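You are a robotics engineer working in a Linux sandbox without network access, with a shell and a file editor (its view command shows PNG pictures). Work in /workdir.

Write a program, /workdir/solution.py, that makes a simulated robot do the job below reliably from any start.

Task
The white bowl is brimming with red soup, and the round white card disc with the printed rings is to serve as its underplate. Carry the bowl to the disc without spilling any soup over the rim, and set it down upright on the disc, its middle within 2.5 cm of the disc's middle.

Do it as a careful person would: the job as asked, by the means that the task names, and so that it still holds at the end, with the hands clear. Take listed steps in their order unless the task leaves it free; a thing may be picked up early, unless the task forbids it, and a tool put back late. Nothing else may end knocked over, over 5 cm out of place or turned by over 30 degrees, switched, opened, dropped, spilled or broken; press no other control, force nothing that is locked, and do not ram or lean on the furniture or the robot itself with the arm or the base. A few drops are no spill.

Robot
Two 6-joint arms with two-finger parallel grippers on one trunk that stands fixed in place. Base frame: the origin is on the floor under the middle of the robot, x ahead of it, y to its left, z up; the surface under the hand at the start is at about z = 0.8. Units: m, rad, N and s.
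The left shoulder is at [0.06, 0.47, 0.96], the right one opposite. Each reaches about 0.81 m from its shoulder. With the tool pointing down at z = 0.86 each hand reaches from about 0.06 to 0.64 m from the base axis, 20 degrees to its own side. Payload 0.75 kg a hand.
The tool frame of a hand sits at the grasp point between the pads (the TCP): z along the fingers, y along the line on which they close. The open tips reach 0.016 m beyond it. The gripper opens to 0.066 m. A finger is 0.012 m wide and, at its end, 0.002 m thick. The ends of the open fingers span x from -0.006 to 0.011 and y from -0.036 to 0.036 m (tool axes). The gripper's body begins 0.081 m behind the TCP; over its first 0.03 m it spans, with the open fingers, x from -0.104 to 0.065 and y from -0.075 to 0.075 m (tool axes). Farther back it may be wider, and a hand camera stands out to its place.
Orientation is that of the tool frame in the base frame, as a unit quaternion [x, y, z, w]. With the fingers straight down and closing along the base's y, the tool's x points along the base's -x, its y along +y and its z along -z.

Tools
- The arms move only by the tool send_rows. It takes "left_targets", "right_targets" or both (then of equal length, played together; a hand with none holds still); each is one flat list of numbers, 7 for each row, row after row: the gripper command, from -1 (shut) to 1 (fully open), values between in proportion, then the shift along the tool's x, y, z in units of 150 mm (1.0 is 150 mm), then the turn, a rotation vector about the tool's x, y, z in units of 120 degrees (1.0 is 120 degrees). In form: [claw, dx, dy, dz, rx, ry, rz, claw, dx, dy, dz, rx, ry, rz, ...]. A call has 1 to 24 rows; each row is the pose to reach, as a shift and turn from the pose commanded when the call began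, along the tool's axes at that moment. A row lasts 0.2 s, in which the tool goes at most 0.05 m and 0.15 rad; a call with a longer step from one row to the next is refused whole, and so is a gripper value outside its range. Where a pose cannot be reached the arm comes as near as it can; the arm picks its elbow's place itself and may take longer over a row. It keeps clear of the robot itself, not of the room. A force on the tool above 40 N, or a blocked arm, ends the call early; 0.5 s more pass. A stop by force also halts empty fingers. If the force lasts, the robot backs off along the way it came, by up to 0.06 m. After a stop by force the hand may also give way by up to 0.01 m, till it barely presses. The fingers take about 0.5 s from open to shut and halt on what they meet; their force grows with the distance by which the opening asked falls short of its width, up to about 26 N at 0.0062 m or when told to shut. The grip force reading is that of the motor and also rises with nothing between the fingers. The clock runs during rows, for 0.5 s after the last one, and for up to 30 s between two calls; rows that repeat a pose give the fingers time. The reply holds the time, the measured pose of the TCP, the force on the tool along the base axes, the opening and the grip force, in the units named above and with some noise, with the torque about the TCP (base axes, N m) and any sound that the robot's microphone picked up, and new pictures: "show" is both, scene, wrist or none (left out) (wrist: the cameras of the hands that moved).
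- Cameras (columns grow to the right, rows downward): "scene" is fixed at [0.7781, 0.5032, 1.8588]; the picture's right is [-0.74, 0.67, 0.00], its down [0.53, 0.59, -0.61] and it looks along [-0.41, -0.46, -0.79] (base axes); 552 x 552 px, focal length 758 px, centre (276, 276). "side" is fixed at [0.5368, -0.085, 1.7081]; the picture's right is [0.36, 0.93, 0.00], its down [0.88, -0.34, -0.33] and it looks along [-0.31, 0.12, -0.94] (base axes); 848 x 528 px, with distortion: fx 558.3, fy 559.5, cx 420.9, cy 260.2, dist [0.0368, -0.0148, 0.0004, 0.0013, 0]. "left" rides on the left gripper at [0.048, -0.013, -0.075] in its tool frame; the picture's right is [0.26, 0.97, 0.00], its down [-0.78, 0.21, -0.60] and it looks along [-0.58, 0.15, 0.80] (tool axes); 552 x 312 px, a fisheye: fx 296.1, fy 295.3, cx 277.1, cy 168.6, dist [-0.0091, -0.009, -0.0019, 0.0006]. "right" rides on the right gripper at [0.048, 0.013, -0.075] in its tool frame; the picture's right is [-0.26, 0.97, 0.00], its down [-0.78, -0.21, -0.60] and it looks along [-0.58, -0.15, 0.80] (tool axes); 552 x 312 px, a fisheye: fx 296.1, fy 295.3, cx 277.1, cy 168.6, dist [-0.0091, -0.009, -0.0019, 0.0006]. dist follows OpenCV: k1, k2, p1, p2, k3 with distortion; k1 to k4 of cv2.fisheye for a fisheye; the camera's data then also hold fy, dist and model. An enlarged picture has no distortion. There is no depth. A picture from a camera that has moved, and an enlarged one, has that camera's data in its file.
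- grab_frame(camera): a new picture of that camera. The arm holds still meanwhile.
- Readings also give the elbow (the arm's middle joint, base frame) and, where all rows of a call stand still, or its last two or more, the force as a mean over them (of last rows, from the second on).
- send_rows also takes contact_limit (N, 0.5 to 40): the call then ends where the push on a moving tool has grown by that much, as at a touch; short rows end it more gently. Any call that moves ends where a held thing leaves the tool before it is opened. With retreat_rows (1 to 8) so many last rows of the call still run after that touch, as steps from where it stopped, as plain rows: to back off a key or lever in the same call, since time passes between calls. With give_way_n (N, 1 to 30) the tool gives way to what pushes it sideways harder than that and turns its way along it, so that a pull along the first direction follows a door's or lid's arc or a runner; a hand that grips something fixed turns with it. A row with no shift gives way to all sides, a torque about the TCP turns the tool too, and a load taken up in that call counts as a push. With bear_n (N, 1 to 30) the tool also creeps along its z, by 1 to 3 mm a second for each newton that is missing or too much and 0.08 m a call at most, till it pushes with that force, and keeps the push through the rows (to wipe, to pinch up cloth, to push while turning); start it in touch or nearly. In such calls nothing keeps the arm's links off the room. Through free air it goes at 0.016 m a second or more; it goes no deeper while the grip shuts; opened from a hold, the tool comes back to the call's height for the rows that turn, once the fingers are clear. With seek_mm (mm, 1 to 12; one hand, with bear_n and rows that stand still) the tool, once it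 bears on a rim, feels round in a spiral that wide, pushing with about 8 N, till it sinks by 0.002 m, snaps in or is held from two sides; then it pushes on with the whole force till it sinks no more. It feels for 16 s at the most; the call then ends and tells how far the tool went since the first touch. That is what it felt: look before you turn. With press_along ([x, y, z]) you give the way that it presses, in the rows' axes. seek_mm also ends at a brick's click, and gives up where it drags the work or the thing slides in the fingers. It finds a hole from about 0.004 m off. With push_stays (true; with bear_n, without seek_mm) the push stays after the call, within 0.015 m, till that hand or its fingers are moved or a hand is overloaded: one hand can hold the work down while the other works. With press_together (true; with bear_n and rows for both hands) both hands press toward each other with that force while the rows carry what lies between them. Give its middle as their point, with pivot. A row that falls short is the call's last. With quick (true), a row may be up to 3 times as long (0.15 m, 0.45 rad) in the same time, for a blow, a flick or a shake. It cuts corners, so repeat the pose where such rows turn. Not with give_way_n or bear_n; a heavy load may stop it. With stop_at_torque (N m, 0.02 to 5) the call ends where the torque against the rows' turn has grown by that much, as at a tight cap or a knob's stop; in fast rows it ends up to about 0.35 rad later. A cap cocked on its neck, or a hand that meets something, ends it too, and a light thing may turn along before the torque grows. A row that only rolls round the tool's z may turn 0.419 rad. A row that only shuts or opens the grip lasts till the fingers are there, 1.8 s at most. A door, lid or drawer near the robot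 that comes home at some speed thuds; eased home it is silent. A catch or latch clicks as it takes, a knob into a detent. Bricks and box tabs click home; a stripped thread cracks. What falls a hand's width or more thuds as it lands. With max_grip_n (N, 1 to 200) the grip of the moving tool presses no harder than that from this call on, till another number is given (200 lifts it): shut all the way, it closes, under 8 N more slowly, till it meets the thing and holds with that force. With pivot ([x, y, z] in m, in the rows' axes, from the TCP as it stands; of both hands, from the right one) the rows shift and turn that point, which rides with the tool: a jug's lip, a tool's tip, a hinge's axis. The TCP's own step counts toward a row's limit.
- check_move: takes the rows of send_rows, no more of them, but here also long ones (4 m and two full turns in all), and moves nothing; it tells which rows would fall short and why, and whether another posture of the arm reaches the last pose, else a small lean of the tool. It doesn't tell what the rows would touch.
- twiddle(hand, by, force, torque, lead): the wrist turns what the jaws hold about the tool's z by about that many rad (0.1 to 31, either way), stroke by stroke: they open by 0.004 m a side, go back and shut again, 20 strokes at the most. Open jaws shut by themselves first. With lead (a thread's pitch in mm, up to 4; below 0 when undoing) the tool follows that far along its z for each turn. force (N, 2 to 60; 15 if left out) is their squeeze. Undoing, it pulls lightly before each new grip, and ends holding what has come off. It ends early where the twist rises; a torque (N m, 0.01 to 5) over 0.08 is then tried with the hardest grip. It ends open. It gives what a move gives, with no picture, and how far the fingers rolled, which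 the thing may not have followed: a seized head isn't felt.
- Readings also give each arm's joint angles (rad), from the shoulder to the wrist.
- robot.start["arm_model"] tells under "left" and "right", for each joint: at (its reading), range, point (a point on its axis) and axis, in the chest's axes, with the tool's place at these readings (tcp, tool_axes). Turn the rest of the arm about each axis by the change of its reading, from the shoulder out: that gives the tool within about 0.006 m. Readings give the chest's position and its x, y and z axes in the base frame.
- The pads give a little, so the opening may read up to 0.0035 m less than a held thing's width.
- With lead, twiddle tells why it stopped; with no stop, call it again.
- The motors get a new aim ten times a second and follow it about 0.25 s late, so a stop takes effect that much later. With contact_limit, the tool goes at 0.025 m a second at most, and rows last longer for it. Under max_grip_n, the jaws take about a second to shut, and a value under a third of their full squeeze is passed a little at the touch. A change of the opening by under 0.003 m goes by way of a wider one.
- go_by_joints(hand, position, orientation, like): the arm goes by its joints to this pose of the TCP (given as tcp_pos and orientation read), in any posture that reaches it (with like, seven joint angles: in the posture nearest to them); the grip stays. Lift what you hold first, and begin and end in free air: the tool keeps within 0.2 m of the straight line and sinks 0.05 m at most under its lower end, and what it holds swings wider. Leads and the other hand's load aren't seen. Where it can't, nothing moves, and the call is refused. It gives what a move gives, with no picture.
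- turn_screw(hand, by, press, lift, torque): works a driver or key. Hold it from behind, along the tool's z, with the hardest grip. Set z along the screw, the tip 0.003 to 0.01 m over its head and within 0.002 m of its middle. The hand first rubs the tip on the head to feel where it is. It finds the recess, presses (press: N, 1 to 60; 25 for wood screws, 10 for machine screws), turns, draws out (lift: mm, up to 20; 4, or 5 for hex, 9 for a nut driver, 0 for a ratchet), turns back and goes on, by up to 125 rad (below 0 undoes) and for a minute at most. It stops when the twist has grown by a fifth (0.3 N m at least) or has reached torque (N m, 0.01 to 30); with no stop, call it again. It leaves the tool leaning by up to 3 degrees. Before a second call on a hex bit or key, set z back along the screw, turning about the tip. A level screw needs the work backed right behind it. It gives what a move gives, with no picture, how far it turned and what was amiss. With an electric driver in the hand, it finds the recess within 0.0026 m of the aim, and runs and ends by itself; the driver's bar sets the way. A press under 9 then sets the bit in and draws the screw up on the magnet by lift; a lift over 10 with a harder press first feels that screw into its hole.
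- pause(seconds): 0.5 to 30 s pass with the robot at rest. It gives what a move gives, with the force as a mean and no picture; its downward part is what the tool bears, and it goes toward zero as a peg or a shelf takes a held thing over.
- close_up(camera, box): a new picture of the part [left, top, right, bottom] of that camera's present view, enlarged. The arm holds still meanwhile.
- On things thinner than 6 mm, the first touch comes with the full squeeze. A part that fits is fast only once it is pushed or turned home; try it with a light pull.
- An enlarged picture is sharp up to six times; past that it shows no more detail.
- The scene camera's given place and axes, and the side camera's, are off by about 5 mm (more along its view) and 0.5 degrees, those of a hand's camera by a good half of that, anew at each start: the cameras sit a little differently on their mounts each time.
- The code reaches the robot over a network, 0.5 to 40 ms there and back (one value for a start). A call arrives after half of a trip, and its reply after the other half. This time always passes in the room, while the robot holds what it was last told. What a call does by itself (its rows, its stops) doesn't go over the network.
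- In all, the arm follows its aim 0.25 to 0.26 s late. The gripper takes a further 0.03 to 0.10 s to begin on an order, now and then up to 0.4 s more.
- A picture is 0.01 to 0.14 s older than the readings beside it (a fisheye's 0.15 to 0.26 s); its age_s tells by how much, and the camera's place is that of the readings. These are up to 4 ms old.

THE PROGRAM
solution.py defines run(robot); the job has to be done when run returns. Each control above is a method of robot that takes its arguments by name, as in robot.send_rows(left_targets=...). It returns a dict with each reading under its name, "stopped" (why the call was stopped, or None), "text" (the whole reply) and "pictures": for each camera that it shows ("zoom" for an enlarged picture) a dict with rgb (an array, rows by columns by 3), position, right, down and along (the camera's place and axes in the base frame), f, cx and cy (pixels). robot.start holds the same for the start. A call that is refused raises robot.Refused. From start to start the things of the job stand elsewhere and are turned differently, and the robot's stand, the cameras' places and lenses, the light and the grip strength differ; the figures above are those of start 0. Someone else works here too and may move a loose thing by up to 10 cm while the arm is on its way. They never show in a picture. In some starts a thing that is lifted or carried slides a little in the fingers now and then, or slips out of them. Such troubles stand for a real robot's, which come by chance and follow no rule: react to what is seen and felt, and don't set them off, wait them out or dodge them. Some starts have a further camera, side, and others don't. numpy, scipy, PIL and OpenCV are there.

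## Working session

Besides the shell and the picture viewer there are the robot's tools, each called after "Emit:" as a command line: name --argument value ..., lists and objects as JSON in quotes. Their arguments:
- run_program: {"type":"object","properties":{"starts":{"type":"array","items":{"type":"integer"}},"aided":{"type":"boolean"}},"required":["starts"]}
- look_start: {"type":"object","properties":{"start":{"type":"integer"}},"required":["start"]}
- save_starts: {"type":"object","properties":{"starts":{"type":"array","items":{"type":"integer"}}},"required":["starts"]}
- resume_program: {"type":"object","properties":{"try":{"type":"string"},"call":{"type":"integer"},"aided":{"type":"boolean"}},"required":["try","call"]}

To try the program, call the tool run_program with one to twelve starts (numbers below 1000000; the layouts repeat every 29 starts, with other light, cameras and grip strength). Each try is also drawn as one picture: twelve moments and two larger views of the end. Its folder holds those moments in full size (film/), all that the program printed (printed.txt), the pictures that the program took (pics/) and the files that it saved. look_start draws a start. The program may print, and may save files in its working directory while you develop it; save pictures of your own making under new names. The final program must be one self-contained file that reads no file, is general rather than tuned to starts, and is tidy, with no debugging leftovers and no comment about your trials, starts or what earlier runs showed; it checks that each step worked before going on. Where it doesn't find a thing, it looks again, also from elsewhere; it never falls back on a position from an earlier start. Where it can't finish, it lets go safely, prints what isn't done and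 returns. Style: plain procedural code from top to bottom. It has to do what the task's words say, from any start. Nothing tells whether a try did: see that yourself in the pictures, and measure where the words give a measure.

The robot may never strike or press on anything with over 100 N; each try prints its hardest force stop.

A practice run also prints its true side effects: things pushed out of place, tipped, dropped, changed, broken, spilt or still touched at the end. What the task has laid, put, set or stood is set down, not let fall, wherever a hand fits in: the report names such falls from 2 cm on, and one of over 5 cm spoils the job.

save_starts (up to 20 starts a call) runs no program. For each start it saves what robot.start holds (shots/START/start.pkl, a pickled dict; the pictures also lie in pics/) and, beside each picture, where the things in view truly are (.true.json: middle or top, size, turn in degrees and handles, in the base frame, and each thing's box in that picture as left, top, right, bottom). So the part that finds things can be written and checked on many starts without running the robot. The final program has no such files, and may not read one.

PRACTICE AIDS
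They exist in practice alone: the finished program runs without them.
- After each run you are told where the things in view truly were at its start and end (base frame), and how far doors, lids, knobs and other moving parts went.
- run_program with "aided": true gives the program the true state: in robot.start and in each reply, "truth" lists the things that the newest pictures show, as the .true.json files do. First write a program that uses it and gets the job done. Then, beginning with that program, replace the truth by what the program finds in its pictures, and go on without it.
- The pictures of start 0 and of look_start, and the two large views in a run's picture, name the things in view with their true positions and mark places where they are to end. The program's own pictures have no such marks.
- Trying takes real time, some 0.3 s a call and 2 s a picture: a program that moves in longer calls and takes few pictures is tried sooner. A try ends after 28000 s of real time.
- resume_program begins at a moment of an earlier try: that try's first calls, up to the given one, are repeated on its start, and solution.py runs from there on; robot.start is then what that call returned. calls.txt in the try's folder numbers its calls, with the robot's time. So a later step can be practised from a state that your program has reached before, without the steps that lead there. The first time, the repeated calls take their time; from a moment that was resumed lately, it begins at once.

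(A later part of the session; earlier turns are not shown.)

Emit:
run_program --starts '[40,49,50,58]' --aided true

```text
start 40: the program ran to its end; ended at 213 s after 179 calls; force stops 0; side effects: none; picture: runs/030_start40/film.png
truly, at the start (base frame, m): bead bowl middle [0.369, -0.291, 0.826], turned -9.0 degrees; braiding disc middle [0.465, 0.094, 0.801], turned -115.0 degrees; gift box lid middle [0.545, 0.305, 0.824], turned -86.0 degrees; gift box middle [0.545, 0.305, 0.815], turned -86.0 degrees; dip dish middle [0.655, 0.25, 0.815], turned -90.0 degrees; crimp tube packet middle [0.703, -0.018, 0.804], turned -90.0 degrees; tweezers middle [0.712, 0.107, 0.803], turned -90.0 degrees; steel bench block middle [0.545, -0.52, 0.81], turned -85.0 degrees; tweezer leg middle [0.723, 0.109, 0.803], turned to -0.0 degrees (shut 0.0, open 8.0); head pin bag middle [0.731, 0.055, 0.803], turned -90.0 degrees; crimp bead packet middle [0.695, -0.096, 0.802], turned -90.0 degrees; drop earring middle [0.72, -0.071, 0.806], turned -90.0 degrees
truly, at the end (base frame, m): bead bowl middle [0.461, 0.087, 0.827], turned 34.0 degrees; braiding disc middle [0.468, 0.091, 0.801], turned -115.0 degrees; spray bottle middle [0.305, 0.575, 0.935], turned 180.0 degrees; gift box lid middle [0.545, 0.305, 0.824], turned -86.0 degrees; measuring jug middle [0.335, 0.72, 0.872], turned 110.0 degrees; silver bangle middle [0.545, 0.48, 0.804], turned -90.0 degrees; steel bench block middle [0.545, -0.52, 0.81], turned -85.0 degrees; gift box middle [0.545, 0.305, 0.815], turned -86.0 degrees; chasing hammer middle [0.273, -0.747, 0.812], turned 88.0 degrees; order card middle [0.385, -0.685, 0.8], turned -87.0 degrees; rubber stamp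 middle [0.54, -0.63, 0.839], turned -10.0 degrees; resin pendant middle [0.613, 0.423, 0.803], turned -30.0 degrees; silver ring middle [0.615, 0.48, 0.803], turned -90.0 degrees; copper blank middle [0.615, -0.525, 0.801], turned -90.0 degrees; copper wire reel middle [0.64, 0.335, 0.81], turned -90.0 degrees
truly, parts that move: tweezer leg turns from 0 (shut) to 8 (open) degrees: -0 at the start, -0 to -0 on the way, -0 at the end; spray bottle trigger turns from 0 (shut) to 20 (open) degrees: -0 at the start, -0 to -0 on the way, -0 at the end; eye pin bag zip turns from 0 (shut) to 80 (open) degrees: -0 at the start, -0 to -0 on the way, -0 at the end; dark bracelet last link turns from 0 (shut) to 100 (open) degrees: -0 at the start, -0 to -0 on the way, -0 at the end; earring hook turns from 0 (shut) to 80 (open) degrees: 0 at the start, 0 to 0 on the way, 0 at the end; head pin bag zip turns from 0 (shut) to 80 (open) degrees: -0 at the start, -0 to -0 on the way, -0 at the end; amber bracelet first link turns from 0 (shut) to 100 (open) degrees: -0 at the start, -0 to -0 on the way, -0 at the end
EMU [-0.094 -0.016  0.   ] [-0.073 -0.025  0.   ] 0 noside True
The bowl stands on the disc, about 3 mm from its middle.

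start 49: the program ran to its end; ended at 214 s after 187 calls; force stops 0; side effects: none; picture: runs/030_start49/film.png
truly, at the start (base frame, m): bead bowl middle [0.354, -0.295, 0.826], turned 61.0 degrees; braiding disc middle [0.491, 0.047, 0.801], turned 92.0 degrees; gift box lid middle [0.545, 0.305, 0.824], turned -86.0 degrees; gift box middle [0.545, 0.305, 0.815], turned -86.0 degrees; crimp tube packet middle [0.703, -0.018, 0.804], turned -90.0 degrees; crimp bead packet middle [0.695, -0.096, 0.802], turned -90.0 degrees; dip dish middle [0.655, 0.25, 0.815], turned -90.0 degrees; steel bench block middle [0.545, -0.52, 0.81], turned -85.0 degrees; head pin bag middle [0.731, 0.055, 0.803], turned -90.0 degrees; tweezers middle [0.712, 0.107, 0.803], turned -90.0 degrees; drop earring middle [0.72, -0.071, 0.806], turned -90.0 degrees; tweezer leg middle [0.723, 0.109, 0.803], turned to -0.0 degrees (shut 0.0, open 8.0)
truly, at the end (base frame, m): bead bowl middle [0.487, 0.049, 0.827], turned 80.0 degrees; braiding disc middle [0.493, 0.048, 0.801], turned 92.0 degrees; spray bottle middle [0.305, 0.575, 0.935], turned 180.0 degrees; sponge middle [0.415, 0.575, 0.816]; steel bench block middle [0.545, -0.52, 0.81], turned -85.0 degrees; gift box lid middle [0.545, 0.305, 0.824], turned -86.0 degrees; measuring jug middle [0.335, 0.72, 0.872], turned 110.0 degrees; silver bangle middle [0.545, 0.48, 0.804], turned -90.0 degrees; gift box middle [0.545, 0.305, 0.815], turned -86.0 degrees; chasing hammer middle [0.273, -0.747, 0.812], turned 88.0 degrees; rubber stamp middle [0.54, -0.63, 0.839], turned -10.0 degrees; order card middle [0.385, -0.685, 0.8], turned -87.0 degrees; copper blank middle [0.615, -0.525, 0.801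], turned -90.0 degrees; resin pendant middle [0.613, 0.423, 0.803], turned -30.0 degrees; silver ring middle [0.615, 0.48, 0.803], turned -90.0 degrees; leather tag middle [0.662, -0.474, 0.801], turned -96.0 degrees
truly, parts that move: tweezer leg turns from 0 (shut) to 8 (open) degrees: -0 at the start, -0 to -0 on the way, -0 at the end; eye pin bag zip turns from 0 (shut) to 80 (open) degrees: -0 at the start, -0 to -0 on the way, -0 at the end; dark bracelet last link turns from 0 (shut) to 100 (open) degrees: -0 at the start, -0 to -0 on the way, -0 at the end; earring hook turns from 0 (shut) to 80 (open) degrees: 0 at the start, 0 to 0 on the way, 0 at the end
EMU [0.066 0.044 0.   ] [-0.008 -0.044  0.   ] 1 noside False
The bowl stands on the disc, about 5 mm from its middle.

start 50: the program ran to its end; ended at 143 s after 114 calls; force stops 0; side effects: none; picture: runs/030_start50/film.png
truly, at the start (base frame, m): bead bowl middle [0.454, -0.054, 0.826], turned 1.0 degrees; braiding disc middle [0.648, 0.108, 0.801], turned -94.0 degrees
truly, at the end (base frame, m): bead bowl middle [0.65, 0.102, 0.827], turned 20.0 degrees; braiding disc middle [0.651, 0.106, 0.801], turned -94.0 degrees; chasing hammer middle [0.323, -0.697, 0.812], turned 88.0 degrees; sponge middle [0.465, 0.625, 0.816]; gift box lid middle [0.595, 0.355, 0.824], turned -86.0 degrees; order card middle [0.435, -0.635, 0.8], turned -87.0 degrees; gift box middle [0.595, 0.355, 0.815], turned -86.0 degrees; steel bench block middle [0.595, -0.47, 0.81], turned -85.0 degrees; rubber stamp middle [0.59, -0.58, 0.839], turned -10.0 degrees
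truly, parts that move: spray bottle trigger turns from 0 (shut) to 20 (open) degrees: -0 at the start, -0 to -0 on the way, -0 at the end; earring hook turns from 0 (shut) to 80 (open) degrees: 0 at the start, 0 to 0 on the way, 0 at the end; dark bracelet last link turns from 0 (shut) to 100 (open) degrees: -0 at the start, -0 to -0 on the way, -0 at the end; tweezer leg turns from 0 (shut) to 8 (open) degrees: -0 at the start, -0 to -0 on the way, -0 at the end; head pin bag zip turns from 0 (shut) to 80 (open) degrees: -0 at the start, -0 to -0 on the way, -0 at the end; amber bracelet first link turns from 0 (shut) to 100 (open) degrees: -0 at the start, -0 to -0 on the way, -0 at the end
EMU [-0.044 -0.002  0.   ] [-0.014 -0.046  0.   ] 1 noside True
The bowl stands on the disc, about 5 mm from its middle.

start 58: the program ran to its end; ended at 125 s after 109 calls; force stops 0; side effects: none; picture: runs/030_start58/film.png
truly, at the start (base frame, m): bead bowl middle [0.27, -0.028, 0.826], turned 170.0 degrees; braiding disc middle [0.518, 0.04, 0.801], turned 155.0 degrees; gift box lid middle [0.545, 0.355, 0.824], turned -86.0 degrees; gift box middle [0.545, 0.355, 0.815], turned -86.0 degrees; dip dish middle [0.655, 0.3, 0.815], turned -90.0 degrees; crimp tube packet middle [0.703, 0.032, 0.804], turned -90.0 degrees; tweezers middle [0.712, 0.157, 0.803], turned -90.0 degrees; copper wire reel middle [0.64, 0.385, 0.81], turned -90.0 degrees; tweezer leg middle [0.723, 0.159, 0.803], turned to -0.0 degrees (shut 0.0, open 8.0); head pin bag middle [0.731, 0.105, 0.803], turned -90.0 degrees
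truly, at the end (base frame, m): bead bowl middle [0.523, 0.039, 0.827], turned -162.0 degrees; braiding disc middle [0.522, 0.037, 0.801], turned 155.0 degrees; spray bottle middle [0.305, 0.625, 0.935], turned 180.0 degrees; gift box lid middle [0.545, 0.355, 0.824], turned -86.0 degrees; sponge middle [0.415, 0.625, 0.816]; chasing hammer middle [0.273, -0.697, 0.812], turned 88.0 degrees; steel bench block middle [0.545, -0.47, 0.81], turned -85.0 degrees; gift box middle [0.545, 0.355, 0.815], turned -86.0 degrees; order card middle [0.385, -0.635, 0.8], turned -87.0 degrees; rubber stamp middle [0.54, -0.58, 0.839], turned -10.0 degrees; silver bangle middle [0.545, 0.53, 0.804], turned -90.0 degrees; measuring jug middle [0.335, 0.77, 0.872], turned 110.0 degrees; resin pendant middle [0.613, 0.473, 0.803], turned -30.0 degrees; copper blank middle [0.615, -0.475, 0.801], turned -90.0 degrees; silver ring middle [0.615, 0.53, 0.803], turned -90.0 degrees; copper wire reel middle [0.64, 0.385, 0.81], turned -90.0 degrees
truly, parts that move: tweezer leg turns from 0 (shut) to 8 (open) degrees: -0 at the start, -0 to -0 on the way, -0 at the end; spray bottle trigger turns from 0 (shut) to 20 (open) degrees: -0 at the start, -0 to -0 on the way, -0 at the end; dark bracelet last link turns from 0 (shut) to 100 (open) degrees: -0 at the start, -0 to -0 on the way, -0 at the end; head pin bag zip turns from 0 (shut) to 80 (open) degrees: -0 at the start, -0 to -0 on the way, -0 at the end
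EMU [-0.036  0.037  0.   ] [-0.033  0.057  0.   ] 0 noside False
The bowl stands on the disc, about 4 mm from its middle.
```

```bash
cd /workdir && ls && cat mk.py && wc -l main.py job.py && cat main.py
```

```text
an1.py
cal.py
ctl.py
det.py
dev.py
e1.py
e10.py
e11.py
e12.py
e13.py
e2.py
e3.py
e4.py
e5.py
e6.py
e7.py
e8.py
e9.py
emu.py
ev.py
hs.py
job.py
job_023.py
job_old.py
lib.py
main.py
main_023.py
main_old.py
mk.py
mkres.py
mont.py
pics
pm.py
prof.py
runs
shots
sm.py
solution.py
solution_dev_023.py
start0
summ.py
t1.py
t2.py
t20.py
t3.py
t4.py
t5.py
t6.py
t7.py
t8.py
t9.py
truth.pkl
v
vis.py
vis0.py
import sys,re
s=open('main.py').read()+open('job.py').read()
if sys.argv[1]=='final': s=''.join(l for l in s.splitlines(True) if '#DEV' not in l)
else: s+='\n'+open('dev.py').read()+'\n'+'\n'.join(sys.argv[2:])+'\n'
open('solution.py','w').write(s)
  413 main.py
  324 job.py
  737 total
"""Carry a brimming bowl of soup to a ringed card disc and set it down on it.

The fixed cameras find bowl and disc. One hand pinches the bowl's wall, carries it
low and slowly, and keeps it level by the soup's edge as its own camera sees it.
Where no one arm reaches both places, the bowl is set down on the way and the
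other hand takes it on.
"""
import cv2
import numpy as np
from scipy.ndimage import gaussian_filter1d
from scipy.optimize import least_squares
from scipy.spatial.transform import Rotation

UP = np.array([0.0, 0.0, 1.0])
FINGERS_DOWN = np.diag([-1.0, 1.0, -1.0])
TABLE = 0.8

# The bowl, the soup and the disc (m).
BOWL_HEIGHT = 0.051
RIM_OUTER = 0.0600
RIM_INNER = 0.0577
RIM_ROUNDING = 0.0011     # the rim is widest this far under its top
WALL_SLOPE = 0.52         # radius lost for each metre down the inside
SOUP_DEPTH = 0.0057       # the soup's edge under the rim
DISC_TOP = TABLE + 0.002

# The pinch on the wall.
FLARE = np.radians(16)    # the wall leans out by this much, and so do the fingers
PINCH_RADIUS = 0.056
PINCH_DEPTH = 0.022       # finger tips under the rim
LEAN = np.radians(9)      # at the first touch the fingers stand this much steeper than the wall
PAD = np.array([0.003, 0.0, 0.005])   # from the TCP to the middle of the pads' hold, in tool axes
TIP = 0.016               # from the TCP to the finger tips
WRIST = 0.2               # from the wrist's centre to the TCP

# The arms. Reaches are from the shoulder to the bowl's middle, seen from above.
JOINTS = [0, 1, 3, 4, 5, 6]
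SHOULDER, ELBOW = 1, 2
LAG = np.radians([[-0.2, -1.45, -0.35, -0.2, -0.6, -0.3],    # a joint trails its command by this
                  [0.2, 0.65, 0.35, 0.2, 0.0, 0.3]])         # as its angle falls, and as it grows
LOADED_LAG = np.radians([0, 0, -0.4, 0, 0, 0])
EASY_REACH = 0.62
PICK_REACH = 0.668
PLACE_REACH = 0.684
FULL_REACH = 0.703

# The carry. A bowl that slips from this height lands before it has tipped enough to spill.
CARRY_HEIGHT = 0.008
CARRY_STEP = 0.04

# The table as seen from above.
CELL = 0.002
GRID_X = np.arange(0.12, 0.86, CELL)
GRID_Y = np.arange(-0.56, 0.56, CELL)


# ---------------------------------------------------------------- geometry

def unit(v):
    return np.asarray(v, float) / np.linalg.norm(v)


def turn(vector):
    return Rotation.from_rotvec(vector).as_matrix()


def turn_vector(matrix):
    return Rotation.from_matrix(matrix).as_rotvec()


def between(a, b):
    """Rotation vector that takes the unit vector a to b."""
    axis = np.cross(a, b)
    size = np.linalg.norm(axis)
    return axis * np.arctan2(size, a @ b) / max(size, 1e-12)


def squared_up(matrix):
    left, _, right = np.linalg.svd(matrix)
    return left @ right


def apart(a, b):
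    return float(np.hypot(a[0] - b[0], a[1] - b[1]))


def bearing(origin, point):
    return np.arctan2(point[1] - origin[1], point[0] - origin[0])


# ---------------------------------------------------------------- the arms

def new_hand(robot, side):
    """An arm's model and state."""
    start = robot.start
    model = start["arm_model"][side]
    axes, origin = np.array(start["chest axes"]).T, np.array(start["chest position"])
    angles = np.array(model["at"])[JOINTS]
    points = np.array(model["point"])[JOINTS] @ axes.T + origin
    rotation = squared_up(axes @ np.array(model["tool_axes"]).T)
    position = axes @ model["tcp"] + origin
    return {
        "robot": robot, "side": side, "sign": 1 if side == "left" else -1,
        "home": (angles, position, rotation), "points": points, "shoulder": points[SHOULDER],
        "axes": np.array([unit(axes @ model["axis"][j]) for j in JOINTS]),
        "range": np.array(model["range"])[JOINTS],
        "angles": angles, "command": angles, "lag": LAG.copy(),
        "position": position, "rotation": rotation, "claw": 1.0, "loaded": False, "reply": start,
    }


def forward(hand, angles):
    """Position, rotation and Jacobian of the tool at these joint angles."""
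    home, position, rotation = hand["home"]
    moved, shift, axes, points = np.eye(3), np.zeros(3), [], []
    for axis, point, change in zip(hand["axes"], hand["points"], angles - home):
        axes.append(moved @ axis)
        points.append(moved @ point + shift)
        joint = turn(axis * change)
        shift = shift + moved @ (point - joint @ point)
        moved = moved @ joint
    position = moved @ position + shift
    jacobian = np.vstack([np.cross(axes, position - np.array(points)).T, np.array(axes).T])
    return position, moved @ rotation, jacobian


def inverse(hand, position, rotation, angles):
    """The joint angles next to the given ones that bring the tool nearest to a pose."""
    for _ in range(60):
        at, turned, jacobian = forward(hand, angles)
        error = np.r_[position - at, turn_vector(rotation @ turned.T)]
        if np.abs(error).max() < 1e-6:
            break
        step = np.linalg.solve(jacobian.T @ jacobian + 1e-6 * np.eye(6), jacobian.T @ error)
        angles = np.clip(angles + step * min(1, 0.3 / np.abs(step).max()), *hand["range"].T)
        angles[ELBOW] = max(angles[ELBOW], 0.2)
    return angles


def with_rotation(hand, angles, rotation):
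    """The same place of the wrist, with the tool turned to this rotation."""
    position, turned, _ = forward(hand, angles)
    return inverse(hand, position + WRIST * (rotation - turned)[:, 2], rotation, angles)


def play(hand, commands, claw=None, **options):
    """Send joint commands as rows and read where the arm has got to. False if it did not get through them."""
    side = hand["side"]
    hand["claw"] = hand["claw"] if claw is None else claw
    origin, axes, _ = forward(hand, hand["command"])
    rows = []
    for command in commands:
        position, rotation, _ = forward(hand, command)
        rows += [hand["claw"], *(axes.T @ (position - origin) / 0.15),
                 *(turn_vector(axes.T @ rotation) / np.radians(120))]
    options[side + "_targets"] = [float(value) for value in rows]
    try:
        reply = hand["reply"] = hand["robot"].send_rows(**{"show": "none", **options})
    except hand["robot"].Refused as refusal:
        print("A move was refused:", refusal)
        hand["command"] = hand["angles"]
        return False
    hand["position"] = np.array(reply[side + "_tcp_pos"])
    hand["rotation"] = Rotation.from_quat(reply[side + "_orientation"]).as_matrix()
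    hand["angles"] = inverse(hand, hand["position"], hand["rotation"],
                             np.array(reply[side + "_joint angles"])[JOINTS])
    done = not reply["stopped"] and "out of reach" not in reply["text"]
    hand["command"] = commands[-1] if done else hand["angles"]
    if not done: say("STOPPED", reply["stopped"], [l for l in reply["text"].splitlines() if "out of reach" in l])  #DEV
    return done


def sweep(hand, goal, speed, way=None):
    """Go to joint angles in one smooth stroke, with the joints' friction taken up first.
    'way' makes shoulder and elbow both bear up (-1) or down (+1), moving or not."""
    begin = hand["angles"]
    change = goal - begin
    ways = np.sign(change) * (np.abs(change) > np.radians([0.08, 0.12, 0.12, 0.1, 0.1, 0.1]))
    if way:
        ways[[SHOULDER, ELBOW]] = way
    poses = [forward(hand, begin + share * change) for share in np.linspace(0, 1, 9)]
    length = 8 * max(np.linalg.norm(a[0] - b[0]) for a, b in zip(poses, poses[1:]))
    angle = 8 * max(np.linalg.norm(turn_vector(a[1] @ b[1].T)) for a, b in zip(poses, poses[1:]))
    count = max(4, int(np.ceil(max(length, angle / 3) / speed / 0.2)))
    if count > 21:
        return sweep(hand, begin + change / 2, speed, way) and sweep(hand, goal, speed, way)

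    before = hand["command"] - begin
    row, joint = (ways > 0).astype(int), np.arange(6)
    lag = np.where(ways != 0, hand["lag"][row, joint], before)
    commands = [begin + (before + lag) / 2, begin + lag]
    commands += [begin + lag + change * (1 - np.cos(np.pi * i / count)) / 2 for i in range(1, count + 1)]
    if not play(hand, commands + commands[-1:]):
        hand["lag"] = hand["lag"] if hand["loaded"] else LAG.copy()
        return False

    surprise = np.clip((hand["command"] - hand["angles"] - lag) * (ways != 0), -0.02, 0.02)
    hand["lag"][row, joint] += surprise
    hand["lag"][1 - row, joint] += surprise * np.where(joint == SHOULDER, 0.3, 0.6)
    hand["lag"] = np.array([np.minimum(*hand["lag"]), np.maximum(*hand["lag"])])
    return True


def strains(hand, goal):
    """Whether shoulder and elbow would work against each other in a stretched arm.
    Their friction then reads as a force large enough to stop the arm."""
    change = goal - hand["angles"]
    bend = min(goal[ELBOW], hand["angles"][ELBOW])
    return change[SHOULDER] * change[ELBOW] < 0 and bend < np.radians(56 if hand["loaded"] else 42)


def glide(hand, position, rotation, speed):
    """Go to a pose; a stretched arm raises one of its two big joints before it lowers the other."""
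    goal = inverse(hand, position, rotation, hand["angles"])
    if not strains(hand, goal):
        return sweep(hand, goal, speed)
    middle = (hand["angles"] + goal) / 2
    halfway = forward(hand, middle)[1]
    middle[[SHOULDER, ELBOW]] = np.minimum(hand["angles"], goal)[[SHOULDER, ELBOW]]
    return sweep(hand, with_rotation(hand, middle, halfway), speed, -1) and sweep(hand, goal, speed, 1)


def set_opening(hand, opening, rows=1, **options):
    play(hand, [hand["command"]] * rows, claw=min(opening / 0.033 - 1, 1.0), **options)
    return hand["reply"][hand["side"] + "_opening"]


def park(hand):
    """Take the hand up and to its own side, fingers down."""
    if abs(hand["position"][1]) > 0.5:
        glide(hand, np.r_[hand["position"][:2], 1.2], hand["rotation"], 0.12)
    place = np.array([0.33, 0.42 * hand["sign"], 1.1])
    for _ in range(3):
        if np.linalg.norm(hand["position"] - place) > 0.02:
            glide(hand, place, FINGERS_DOWN, 0.13)


# ---------------------------------------------------------------- pictures

def project(picture, points):
    """Pixel places of points given in the base frame."""
    rays = points - picture["position"]
    x, y, z = rays @ picture["right"], rays @ picture["down"], rays @ picture["along"]
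    if picture.get("model") == "fisheye":
        radius = np.hypot(x, y) + 1e-12
        angle = np.minimum(np.arctan2(radius, z), 1.4)
        scale = angle * np.polyval([*picture["dist"][::-1], 1], angle ** 2) / radius
        u, v = x * scale, y * scale
    else:
        u, v = x / np.maximum(z, 1e-3), y / np.maximum(z, 1e-3)
        if picture.get("model"):
            k1, k2, p1, p2, k3 = picture["dist"]
            square = np.minimum(u * u + v * v, 1.5)
            scale = np.polyval([k3, k2, k1, 1], square)
            u, v = (u * scale + 2 * p1 * u * v + p2 * (square + 2 * u * u),
                    v * scale + p1 * (square + 2 * v * v) + 2 * p2 * u * v)
    return np.stack([picture["cx"] + picture["f"] * u,
                     picture["cy"] + picture.get("fy", picture["f"]) * v], -1)


def colours(picture, points):
    """The picture's colours at an array of points; black outside of it."""
    pixels = np.clip(project(picture, points) - 0.5, -9, 9999).astype(np.float32)
    return cv2.remap(picture["rgb"].astype(np.float32), pixels[..., 0], pixels[..., 1], cv2.INTER_LINEAR)


def grab(robot, camera):
    return robot.grab_frame(camera=camera)["pictures"][camera]


def plan_view(picture, height):
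    """A level plane seen from above: where it is redder and where paler than the wood, and
    where it shows at all, neither outside the picture nor behind the dark arms."""
    points = np.stack(np.broadcast_arrays(GRID_X[:, None], GRID_Y[None, :], height), -1)
    rgb = colours(picture, points)
    shown = (rgb.max(2) > 0) & ((points - picture["position"]) @ picture["along"] > 0.02)
    tone = np.log(rgb + 4)
    wood = shown & (tone[..., 0] > tone[..., 2] + 0.1) & (tone[..., 0] < tone[..., 1] + 0.6)
    tone -= np.median(tone[wood], 0) if wood.any() else 10
    red = np.clip((tone[..., 0] - tone[..., 1] - 0.15) / 0.25, 0, 1)
    pale = np.clip((tone[..., 2] - tone[..., 0] - 0.08) / 0.25, 0, 1) * np.clip((tone[..., 1] + 0.8) / 0.3, 0, 1)
    return red, pale, shown & (tone.max(2) > -0.85), points


def ring(values, shown, inner, outer):
    """Mean of the values on a ring round each cell; it fades where little of the ring shows."""
    steps = np.arange(-40, 41) * CELL
    radius = np.hypot(steps[:, None], steps)
    kernel = np.clip((outer - radius) / CELL + 0.5, 0, 1) * np.clip((radius - inner) / CELL + 0.5, 0, 1)
    total, share = (cv2.filter2D(layer.astype(np.float32), -1, kernel / kernel.sum(),
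                                 borderType=cv2.BORDER_CONSTANT) for layer in (values * shown, shown))
    return total / np.maximum(share, 0.6)


def best_place(scores, points):
    """The highest score and the middle of its peak."""
    top = np.unravel_index(scores.argmax(), scores.shape)
    near = np.linalg.norm(points - points[top], axis=2) < 0.007
    weights = np.maximum(scores[near] - 0.85 * scores[top], 0) + 1e-9
    return float(scores[top]), np.average(points[near], 0, weights)


def find_bowl(picture, rim_height=TABLE + BOWL_HEIGHT):
    """Score and place of a red round, or one white with glare, inside a pale ring."""
    red, pale, shown, points = plan_view(picture, rim_height)
    filled = ring(np.maximum(red, 0.6 * pale), shown, -1, 0.050)
    soup_edge = ring(red, shown, 0.042, 0.051) - ring(red, shown, 0.059, 0.068)
    rim = ring(pale, shown, 0.054, 0.061) - 0.7 * ring(pale, shown, 0.068, 0.078)
    some_red = 0.7 + 0.3 * np.minimum(10 * ring(red, shown, -1, 0.056), 1)
    return best_place(filled * (soup_edge + rim) / 2 * some_red, points)


def behind_bowl(picture, points, rim):
    """Which points of the table the bowl with this rim middle hides."""
    eye = picture["position"]
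    hidden = np.zeros(points.shape[:2], bool)
    for drop, radius in ((0, 0.064), (0.012, 0.060), (0.025, 0.055), (0.038, 0.046), (0.049, 0.035)):
        crossing = eye + (points - eye) * (eye[2] - rim[2] + drop) / (eye[2] - points[..., 2:])
        hidden |= np.linalg.norm(crossing[..., :2] - rim[:2], axis=2) < radius
    return hidden


def find_disc(picture, rim=None):
    """Score and place of a pale round of the disc's size with a yellow-ringed hole in it."""
    _, pale, shown, points = plan_view(picture, DISC_TOP)
    if rim is not None:
        shown &= ~behind_bowl(picture, points, rim)
    hole = ring(pale, shown, 0.017, 0.027) - ring(pale, shown, -1, 0.015)
    edge = ring(pale, shown, 0.028, 0.045) - ring(pale, shown, 0.048, 0.060)
    return best_place(np.maximum(hole, 0) * np.maximum(edge, 0) * ring(1 - pale, shown, -1, 0.015), points)


def spokes(normal, count):
    first = unit(np.cross([0, 1.0, 0], normal))
    angles = np.arange(count) * 2 * np.pi / count
    return np.outer(np.cos(angles), first) + np.outer(np.sin(angles), np.cross(normal, first))


def rim_edges(picture, bowl, span):
    """Rays to the red-to-white and the white-to-table edges within a span of where they should be."""
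    centre, normal = bowl["centre"], bowl["normal"]
    ways = spokes(normal, 120)
    eye = picture["position"] - centre
    slant = (ways @ eye - RIM_INNER) / (eye @ normal)
    wall = np.maximum(bowl["depth"] + RIM_INNER * (ways @ bowl["up"]), 0) * (WALL_SLOPE - slant)
    offsets = np.arange(-span - 0.003, span + 0.003, 1e-4)
    row, column = np.arange(len(ways))[:, None], np.arange(len(offsets))
    edges = []
    for inner, radius in ((True, RIM_INNER - np.maximum(wall, 0)),
                          (False, np.maximum(RIM_INNER, RIM_OUTER + RIM_ROUNDING * slant))):
        points = centre + ways[:, None] * (radius[:, None] + offsets)[..., None]
        rgb = colours(picture, points) + 1
        pixels = np.linalg.norm(project(picture, points[:, 0]) - project(picture, points[:, -1]), axis=1)
        gap = np.clip(2 * len(offsets) / np.maximum(pixels, 1), 6, 22).astype(int)[:, None]
        inside = rgb[row, np.maximum(column - gap, 0)]
        outside = rgb[row, np.minimum(column + gap, len(offsets) - 1)]
        pale_in, pale_out = inside[..., 2] / inside[..., 0], outside[..., 2] / outside[..., 0]
        if inner:
            slope = gaussian_filter1d(rgb[..., 1] + rgb[..., 2], 3, axis=1, order=1)
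            fits = (inside[..., 0] > 60) & (inside[..., 1] < 0.68 * inside[..., 0]) & (outside[..., 2] > 60)
            fits &= (pale_out > np.maximum(pale_in + 0.22, 0.55)) & ((wall > 0.0015) | (wall < 0))[:, None]
        else:
            slope = -gaussian_filter1d(rgb[..., 2], 3, axis=1, order=1)
            fits = (inside[..., 2] > 70) & (pale_in > 0.66) & (pale_out < pale_in - 0.1)
            fits &= (outside[..., 0] > 55) & (outside[..., 1] > 0.45 * outside[..., 0])
        fits &= (np.abs(offsets) < span) & (slope >= np.roll(slope, 1, 1)) & (slope >= np.roll(slope, -1, 1))
        strength = slope * fits
        edges.append(points[row[:, 0], strength.argmax(1)][strength.max(1) > 0.3] - picture["position"])
    return edges


def fit_bowl(picture, guess, spread, spans):
    """Fit the bowl to its edges: the rim's 'centre' and 'normal', the soup's 'up' and 'depth'.
    'spread' says how far these four may be from the guess. None if too little of it shows."""
    eye = picture["position"]
    across = spokes(guess["normal"], 4)[:2]

    def bowl_of(x):
        x = x * np.repeat(spread, [3, 2, 2, 1])
        normal = unit(guess["normal"] + x[3:5] @ across)
        up = unit(normal + guess["up"] - guess["normal"] + x[5:7] @ across)
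        return {"centre": guess["centre"] + x[:3], "normal": normal, "up": up, "depth": guess["depth"] + x[7]}

    def meet(rays, bowl, drop, plane):
        """Radius and height, in the bowl's own axes, where the rays meet a plane under the rim."""
        origin = eye - bowl["centre"]
        points = origin - rays * ((origin + drop * bowl["normal"]) @ plane / (rays @ plane))[:, None]
        height = points @ bowl["normal"]
        return np.linalg.norm(points - np.outer(height, bowl["normal"]), axis=1), height

    def misses(x):
        bowl = bowl_of(x)
        normal = bowl["normal"]
        radius, height = meet(inner, bowl, bowl["depth"], bowl["up"])
        soup = np.maximum(radius - WALL_SLOPE * height, meet(inner, bowl, 0, normal)[0]) - RIM_INNER
        rim = np.minimum(meet(outer, bowl, RIM_ROUNDING, normal)[0] - RIM_OUTER,
                         meet(outer, bowl, 0, normal)[0] - RIM_INNER)
        return np.r_[soup, rim]

    def costs(x):
        miss = misses(x) / max(span / 10, 0.0003)
        return np.r_[0.5 * np.sign(miss) * np.sqrt(np.log1p(miss ** 2)), x]

    x = np.zeros(8)
    for span in spans:
        inner, outer = rim_edges(picture, bowl_of(x), span)
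        if len(inner) + len(outer) < 25:
            return None
        x = least_squares(costs, x, max_nfev=25).x
    good = np.abs(misses(x)) < 0.0006
    return {**bowl_of(x), "soup_points": int(good[:len(inner)].sum()), "rim_points": int(good[len(inner):].sum())}
```

```bash
cd /workdir && cat job.py
```

```text
# ---------------------------------------------------------------- keeping track

def look_round(robot, sights, held=None, lifted=0.0, also=()):
    """Note in 'sights' where each camera sees bowl and disc. A held bowl tells each camera's
    'shift' against the hand. Returns whether the disc was seen."""
    seen = False
    for camera in [name for name in ("scene", "side") if name in robot.start["pictures"]] + list(also):
        sight = sights.setdefault(camera, {"bowl": None, "disc": None, "shift": np.zeros(3)})
        picture = grab(robot, camera)
        score, rim = find_bowl(picture, TABLE + BOWL_HEIGHT + lifted)
        dev_bowl = (score, rim)  #DEV
        sight["bowl"] = rim = rim if score > 0.35 else None
        if held is not None:
            if rim is not None and apart(rim, held + sight["shift"]) < 0.03:
                sight["shift"] = rim - held
            rim = np.r_[(held + sight["shift"])[:2], TABLE + BOWL_HEIGHT + lifted]
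        score, disc = find_disc(picture, rim)
        report_look(robot, camera, dev_bowl, (score, disc), sight)  #DEV
        if score > 0.3:
            if any(other["disc"] is not None and apart(disc, other["disc"]) > (0.015 if other is sight else 0.04)
                   for other in sights.values()):
                forget(sights, "disc")
            sight["disc"], seen = disc, True
    return seen


def forget(sights, thing):
    for sight in sights.values():
        sight[thing] = None


def place_of(sights, thing):
    """Where the hand would find the thing, or None. Cameras whose shift is known go first."""
    known = [sight for sight in sights.values() if sight[thing] is not None]
    known = [sight for sight in known if sight["shift"].any()] or known
    return np.mean([sight[thing] - sight["shift"] for sight in known], 0) if known else None


def survey(hands, sights):
    """Find bowl and disc with the hands out of the way, and what is missing from other places.
    A disc that the bowl now covers counts as lying where it was last seen."""
    robot = hands[0]["robot"]
    for hand in hands:
        park(hand)
    forget(sights, "bowl")
    seen = look_round(robot, sights)
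    for ahead, hand in [(ahead, hand) for ahead in (0.32, 0.2, 0.42) for hand in hands]:
        bowl, disc = place_of(sights, "bowl"), place_of(sights, "disc")
        if bowl is not None and disc is not None and (seen or apart(bowl, disc) < 0.07):
            return bowl, disc
        glide(hand, np.array([ahead, 0.1 * hand["sign"], 1.1]), FINGERS_DOWN, 0.13)
        seen |= look_round(robot, sights, also=[hand["side"]])
        park(hand)
    return place_of(sights, "bowl"), place_of(sights, "disc") if seen else None


# ---------------------------------------------------------------- taking hold

def pinch_pose(hand, bowl, lean=0.0):
    """The tool's pose with a finger on either side of the wall, where it faces the hand's shoulder."""
    back = turn(UP * bearing(bowl["centre"], hand["shoulder"]))[:, 0]
    along = -np.cos(FLARE) * UP - np.sin(FLARE) * back
    closing = hand["sign"] * (np.cos(FLARE) * back - np.sin(FLARE) * UP)
    level = turn(between(UP, bowl["normal"]))
    wall = bowl["centre"] + level @ (PINCH_RADIUS * back + PINCH_DEPTH / 2 * along)
    rotation = level @ np.stack([np.cross(closing, along), closing, along], 1) @ turn([-hand["sign"] * lean, 0, 0])
    return wall - rotation @ PAD, rotation


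def look_at_standing(hand, bowl):
    """The standing bowl as the hand's camera sees it, or None if it is not near that place."""
    picture = grab(hand["robot"], hand["side"])
    score, place = find_bowl(picture, bowl["centre"][2])
    if score > 0.3 and apart(place, bowl["centre"]) > 0.05:
        return None
    guesses = [bowl, {**bowl, "centre": place}] if score > 0.3 else [bowl]
    fits = [fit_bowl(picture, guess, (0.02, 0.05, 0.01, 0.0002), (0.016, 0.008, 0.004, 0.002)) for guess in guesses]
    say("standing", round(score, 2), place.round(3), [f and (f["soup_points"], f["rim_points"]) for f in fits])  #DEV
    return best_fit(fits, 15)


def best_fit(fits, least):
    fits = [fit for fit in fits if fit and min(fit["soup_points"], fit["rim_points"]) >= least]
    return max(fits, key=lambda fit: fit["soup_points"] + fit["rim_points"], default=None)


def straddle(hand, place):
    """Bring the open fingers down over the wall, looking on the way. Returns the bowl, or None."""
    bowl = {"centre": place, "normal": UP, "up": UP, "depth": SOUP_DEPTH}
    set_opening(hand, 0.066)
    for height, speed, allowed in ((0.10, 0.13, 0.05), (0.045, 0.05, 0.015)):
        position, rotation = pinch_pose(hand, bowl)
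        if not glide(hand, position - height * rotation[:, 2], rotation, speed):
            return None
        expected, bowl = bowl["centre"], look_at_standing(hand, bowl)
        report("h%.0f" % (height * 1e3), hand, bowl)  #DEV
        if bowl is None or apart(expected, bowl["centre"]) > allowed:
            return None

    set_opening(hand, 0.032)
    lean = np.clip((PLACE_REACH - apart(bowl["centre"], hand["shoulder"])) / WRIST, 0, LEAN)
    for attempt in range(4):
        goal = inverse(hand, *pinch_pose(hand, bowl, lean), hand["angles"])
        if not sweep(hand, goal, 0.03):
            return None
        expected, bowl = bowl["centre"], look_at_standing(hand, bowl)
        report("down", hand, bowl)  #DEV
        if bowl is None or apart(expected, bowl["centre"]) > 0.01:
            return None
        position, rotation = pinch_pose(hand, bowl, lean)
        miss = np.abs(rotation.T @ (position - hand["position"]))
        if np.all(miss < np.array([0.003, 0.0018, 0.0025]) + 0.0005 * attempt):
            return bowl
    return None


def squeeze(hand, bowl):
    """Grip the wall without wrenching the bowl round: touch it lightly with the fingers steeper than
    the wall, which presses it to the table, then lay the pads on and tighten little by little."""
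    set_opening(hand, 0.016)
    set_opening(hand, 0, rows=2, max_grip_n=3)
    report("touch", hand, None, look=True)  #DEV
    rotation = pinch_pose(hand, bowl)[1]
    position = hand["position"] + (hand["rotation"] - rotation) @ PAD
    goal = inverse(hand, position, rotation, hand["angles"])
    if not sweep(hand, goal, 0.015):
        sweep(hand, goal, 0.015)
    report("laid", hand, None, look=True)  #DEV
    for force in (5, 7, 9, 12, 16, 200):
        set_opening(hand, 0, rows=2, max_grip_n=force)
    note_seat(hand, bowl)


def holds(hand):
    reply, side = hand["reply"], hand["side"]
    return 0.002 < reply[side + "_opening"] < 0.008 and reply[side + "_finger_force"] > 10


# ---------------------------------------------------------------- carrying

def note_seat(hand, bowl):
    """Note where the bowl sits in the hand."""
    hand["seat"] = hand["rotation"].T @ (bowl["centre"] - hand["position"])
    hand["seat_normal"] = hand["rotation"].T @ bowl["normal"]


def look_at_held(hand, bowl):
    """The held bowl once the soup lies still; where the picture fails, the bowl as last seen in the hand."""
    guess = {**bowl, "centre": hand["position"] + hand["rotation"] @ hand["seat"],
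             "normal": hand["rotation"] @ hand["seat_normal"]}
    fits = []
    for _ in range(3):
        play(hand, [hand["command"]] * 2)
        picture = grab(hand["robot"], hand["side"])
        fits.append(fit_bowl(picture, guess, (0.003, 0.02, 0.05, 1e-5), (0.012, 0.005, 0.002)))
        if best_fit(fits, 24):
            break
        fits.append(fit_bowl(picture, guess, (0.015, 0.08, 0.05, 1e-5), (0.02, 0.01, 0.005, 0.002)))
    if len(fits) > 1: say("refits", [f and (f["soup_points"], f["rim_points"]) for f in fits])  #DEV
    bowl = best_fit(fits, 24) or best_fit(fits, 14) or guess
    note_seat(hand, bowl)
    return bowl


def levelled(hand, bowl):
    """The tool's rotation that brings the rim level with the soup."""
    fix = between(bowl["normal"], bowl["up"])
    size = np.linalg.norm(fix)
    return turn(fix * np.clip(1 - np.radians(0.25) / max(size, 1e-9), 0, 0.85)) @ hand["rotation"]


def nudge(hand, bowl, rise, level=True):
    """Raise or lower the bowl a little by the shoulder alone, levelling it about the wrist."""
    rotation = levelled(hand, bowl) if level else hand["rotation"]
    left = rise - ((rotation - hand["rotation"]) @ (hand["seat"] + WRIST * UP))[2]
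    goal = hand["angles"].copy()
    if left * rise > 0:
        goal[SHOULDER] -= left / apart(hand["position"] - WRIST * hand["rotation"][:, 2], hand["shoulder"])
    sweep(hand, with_rotation(hand, goal, rotation), 0.008, -np.sign(rise))
    return look_at_held(hand, bowl)


def carry_step(hand, bowl, goal):
    """Move the bowl a short way toward the goal, level and straight ahead of the wrist."""
    centre = bowl["centre"]
    share = 1 / np.ceil(apart(centre, goal) / CARRY_STEP)
    level = levelled(hand, bowl)
    while True:
        target = np.r_[(centre + share * (goal - centre))[:2], goal[2]]
        ahead = level @ (hand["seat"] + WRIST * UP)
        off_line = (bearing(hand["shoulder"], target) - bearing((0, 0), ahead) + np.pi) % (2 * np.pi) - np.pi
        yaw = turn(UP * np.clip(off_line, -0.17, 0.17))
        rotation = yaw @ level
        position = target - rotation @ hand["seat"]
        angles = inverse(hand, position, rotation, hand["angles"])
        if not strains(hand, angles) or abs(angles[ELBOW] - hand["angles"][ELBOW]) < np.radians(6) or share < 0.02:
            break
        share *= 0.8
    glide(hand, position, rotation, 0.025)
    return look_at_held(hand, {**bowl, "up": yaw @ bowl["up"]})


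def handover_place(hand, other, bowl, disc):
    """Where to set the bowl down for the other hand, or None if this hand is to finish."""
    reach = apart(disc, hand["shoulder"])
    if reach < PLACE_REACH or apart(disc, other["shoulder"]) > reach - 0.015:
        return None
    points = np.stack(np.meshgrid(np.arange(0.28, 0.5, 0.01), np.arange(-0.2, 0.2, 0.01)), -1).reshape(-1, 2)
    from_bowl, from_disc, giving, taking = (np.linalg.norm(points - place[:2], axis=1)
                                            for place in (bowl, disc, hand["shoulder"], other["shoulder"]))
    stretch = np.maximum(giving, taking)
    cost = from_bowl + from_disc + 0.7 * stretch
    cost += 10 * (np.maximum(stretch - EASY_REACH, 0) + np.maximum(0.13 - from_disc, 0))
    return points[cost.argmin()]


def within_reach(hand, place):
    shoulder = hand["shoulder"][:2]
    return shoulder + (place[:2] - shoulder) * min(1, FULL_REACH / apart(place, shoulder))


def carry(hand, other, bowl, floor, sights):
    """Lift the bowl and take it over the disc, or to the other hand, watching the disc on the way.
    'floor' is the rim's height while the bowl stands. It stops short where the grip gives."""
    first_seat, planned, stop, bearing_load = hand["seat"], None, None, False
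    hand["loaded"] = True
    for _ in range(60):
        if not holds(hand) or np.linalg.norm((hand["seat"] - first_seat)[1:]) > 0.008:
            say("GRIP GAVE")  #DEV
            break
        height = bowl["centre"][2] - floor
        if height < (0.7 if planned is None else 0.4) * CARRY_HEIGHT or not bearing_load:
            shoulder = hand["angles"][SHOULDER]
            bowl = nudge(hand, bowl, 0.003)
            bearing_load = shoulder - hand["angles"][SHOULDER] > 0.001 or height > CARRY_HEIGHT
            report("lift", hand, bowl, True)  #DEV
            continue
        if planned is None:
            hand["lag"] += LOADED_LAG
        look_round(hand["robot"], sights, bowl["centre"], height)
        disc = place_of(sights, "disc")
        if planned is None or apart(disc, planned) > 0.02:
            planned, stop = disc, handover_place(hand, other, bowl["centre"], disc)
            say("plan", planned.round(3), stop)  #DEV
        goal = within_reach(hand, disc) if stop is None else stop
        if apart(bowl["centre"], goal) < (0.006 if stop is None else 0.015):
            break
        clearance = CARRY_HEIGHT + (DISC_TOP - TABLE if apart(bowl["centre"], disc) < 0.12 else 0)
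        bowl = carry_step(hand, bowl, np.r_[goal, floor + clearance])
        report("carry", hand, bowl, True)  #DEV
    return bowl


def set_down(hand, bowl, floor):
    """Lower the bowl till it sinks no more."""
    stalls = 0
    for _ in range(20):
        height = bowl["centre"][2] - floor
        if not holds(hand) or stalls >= (2 if height < 0.005 else 3) or height < -0.015:
            break
        before = bowl["centre"][2]
        bowl = nudge(hand, bowl, -0.003, level=stalls == 0)
        report("lower", hand, bowl, True)  #DEV
        stalls = stalls + 1 if before - bowl["centre"][2] < 0.001 else 0


def let_go(hand):
    """Ease the grip, open the fingers and draw them up out of the bowl."""
    if hand["claw"] == -1:
        for force in (14, 5):
            set_opening(hand, 0, max_grip_n=force)
        set_opening(hand, 0.012, rows=2)
        report("open", hand, None, True, look=True)  #DEV
        set_opening(hand, 0.030)
    hand["loaded"] = False
    hand["lag"] = LAG.copy()
    for way, speed in ((0.02 * (UP - hand["rotation"][:, 2]), 0.03), (0.06 * UP, 0.08)):
        glide(hand, hand["position"] + way, hand["rotation"], speed)


# ---------------------------------------------------------------- the job

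def choose_hands(hands, bowl, disc):
    """The hand that is to take the bowl, then the other one."""
    def stretch(hand):
        pick = apart(bowl, hand["shoulder"])
        return 1 + pick if pick > PICK_REACH else max(pick + 0.015, apart(disc, hand["shoulder"]))
    return sorted(hands, key=stretch)


def move_bowl(hand, other, place, sights):
    """One go with one hand: take the bowl, carry it as far as goes well, set it down and let go."""
    bowl = straddle(hand, place)
    if bowl is not None:
        floor = bowl["centre"][2]
        for sight in sights.values():
            if sight["bowl"] is not None and apart(sight["bowl"], bowl["centre"]) < 0.03:
                sight["shift"] = sight["bowl"] - bowl["centre"]
        squeeze(hand, bowl)
        bowl = look_at_held(hand, bowl)
        report("held", hand, bowl, True)  #DEV
        set_down(hand, carry(hand, other, bowl, floor, sights), floor)
    let_go(hand)


def run(robot):
    hands = [new_hand(robot, side) for side in ("left", "right")]
    sights = {}
    for goes_left in range(8, -1, -1):
        bowl, disc = survey(hands, sights)
        if bowl is None or disc is None:
            print("Not done: the", "bowl" if bowl is None else "disc", "is nowhere to be seen.")
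            return
        miss = apart(bowl, disc)
        say("SURVEY", bowl.round(3), disc.round(3), "miss %.1f" % (miss * 1e3))  #DEV
        hand, other = choose_hands(hands, bowl, disc)
        reach = apart(bowl, hand["shoulder"])
        if miss < (0.015 if reach < PICK_REACH else 0.021):
            print(f"The bowl stands on the disc, about {miss * 1000:.0f} mm from its middle.")
            return
        if goes_left == 0 or reach > FULL_REACH + 0.01:
            break
        move_bowl(hand, other, bowl, sights)
    print(f"Not done: the bowl stands {miss * 100:.1f} cm from the disc's middle.")
```

```bash
cd /workdir && cat dev.py && cat sm.py && ls runs | tail -12 && ls runs/030 runs/030/* | head -40
```

```text
import pickle
ZOOM = False
def say(*a): print(' '.join(' '.join(map(str,a)).split()),file=open('log.txt','a'))
def tru(r,name='bead bowl'): return next((t for t in r.get('truth',[]) if t['name']==name),None)
LAST={}
def grab(robot, camera):
    r=robot.grab_frame(camera=camera);LAST['r']=r
    return r["pictures"][camera]
def report_look(robot,camera,b,d,sight):
    s=['look',camera,'b%.2f'%b[0],(b[1][:2]*1e3).round().astype(int),'d%.2f'%d[0],(d[1][:2]*1e3).round().astype(int),'sh',(sight['shift'][:2]*1e3).round().astype(int)]
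    for nm,x in(('bead bowl',b),('braiding disc',d)):
        t=tru(LAST['r'],nm)
        if t: s+=['e'+nm[1],((x[1]-t['centre'])[:2]*1e3).round().astype(int)]
    say(*s)
def report(tag, hand, bowl, zoom=False, look=False):
    r=hand['reply'];R=hand['rotation'];n=hand['side']
    if look and 'truth' in hand['robot'].start: grab(hand['robot'],n)
    t=tru(LAST.get('r',{}))
    s=['%-5s'%tag,n[0],'t%.0f'%r['clock'],'z%.1f'%(hand['position'][2]*1e3),'el%.0f'%np.degrees(hand['angles'][2]),'lag',np.degrees(hand['command']-hand['angles']).round(1)[[1,2,4]],'F%.0f'%(np.linalg.norm(r[n+'_contact_force'])),'op%.1f/%.0f'%(r[n+'_opening']*1e3,r[n+'_finger_force'])]
    if bowl: s+=['| n',bowl['soup_points'],bowl['rim_points'],'tilt',np.degrees(R.T@(bowl['normal']-bowl['up'])).round(1)[:2],'c',(R.T@(bowl['centre']-hand['position'])*1e3).round(1),np.degrees(R.T@bowl['normal']).round(1)[:2],'at',(bowl['centre']*1e3).round().astype(int)]
    if t: s+=['|',np.round(np.array(t['centre'])*1e3).astype(int),t['tilt'],t['yaw']]
    say(*s)
    pickle.dump((tag,{k:v for k,v in r.items() if k not in('text','pictures','truth')},bowl and dict(bowl),{k:(v.copy() if isinstance(v,np.ndarray) else v) for k,v in hand.items() if k not in('robot','reply')},t),open('log.pkl','ab'))
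import pickle,sys,glob,re,numpy as np
def loadlog(d):
    f=open(d+'/log.pkl','rb');L=[]
    while True:
        try: L.append(pickle.load(f))
        except EOFError: return L
for d in sorted(sum([glob.glob('runs/%s*'%a) for a in sys.argv[1:]],[])):
    try: L=loadlog(d)
    except Exception as e: print(d,'nolog');continue
    txt=open(d+'/log.txt').read();o=[d[5:]];prev=None
    for tag,r,B,H,t in L:
        n=H['side']
        if t and prev and tag in('touch','laid','held'): o+=['%s%d/%.0f'%(tag[0],(t['yaw']-prev['yaw']+180)%360-180,1e3*np.linalg.norm(np.subtract(t['centre'],prev['centre'])))]
        if tag=='held': o+=['[%s op%.1f/%.0f cx%.1f el%.0f]'%(n[0],r[n+'_opening']*1e3,r[n+'_finger_force'],H['seat'][0]*1e3,np.degrees(H['angles'][2]))]
        prev=t
    C=[x for x in L if x[0] in('held','lift','carry','lower')]
    if C:
        o+=['esttilt%.1f'%max(np.degrees(np.linalg.norm(x[2]['normal']-x[2]['up'])) for x in C),'Fmax%.0f'%max(np.linalg.norm(x[1][x[3]['side']+'_contact_force']) for x in C),'elmin%.0f'%min(np.degrees(x[3]['angles'][2]) for x in C),'nmin%d/%d'%(min(x[2]['soup_points'] for x in C),min(x[2]['rim_points'] for x in C))]
        T=[x[4] for x in C if x[4]];Z=[x[4]['centre'][2]*1e3-826 for x in C if x[4] and x[0]=='carry']
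        if T: o+=['tilt%d'%max(t['tilt'] for t in T)]
        if Z: o+=['z%.0f..%.0f'%(min(Z),max(Z))]
    o+=['downs%d'%sum(x[0]=='down' for x in L)]
    for k in('STOPPED','refits','GRIP GAVE','plan'):
        if txt.count(k): o+=['%s*%d'%(k,txt.count(k))]
    o+=['miss',','.join(re.findall(r'miss (\S+)',txt))]
    p=open(d+'/printed.txt').read().strip()
    if 'stands on the disc' not in p or '\n' in p: o+=['!!',p[-300:]]
    print(*o)
028_start41
028_start42
028_start43
028_start44
028_start45
028_start46
028_start47
029_start40
030_start40
030_start49
030_start50
030_start58ls: cannot access 'runs/030': No such file or directory
ls: cannot access 'runs/030/*': No such file or directory
```

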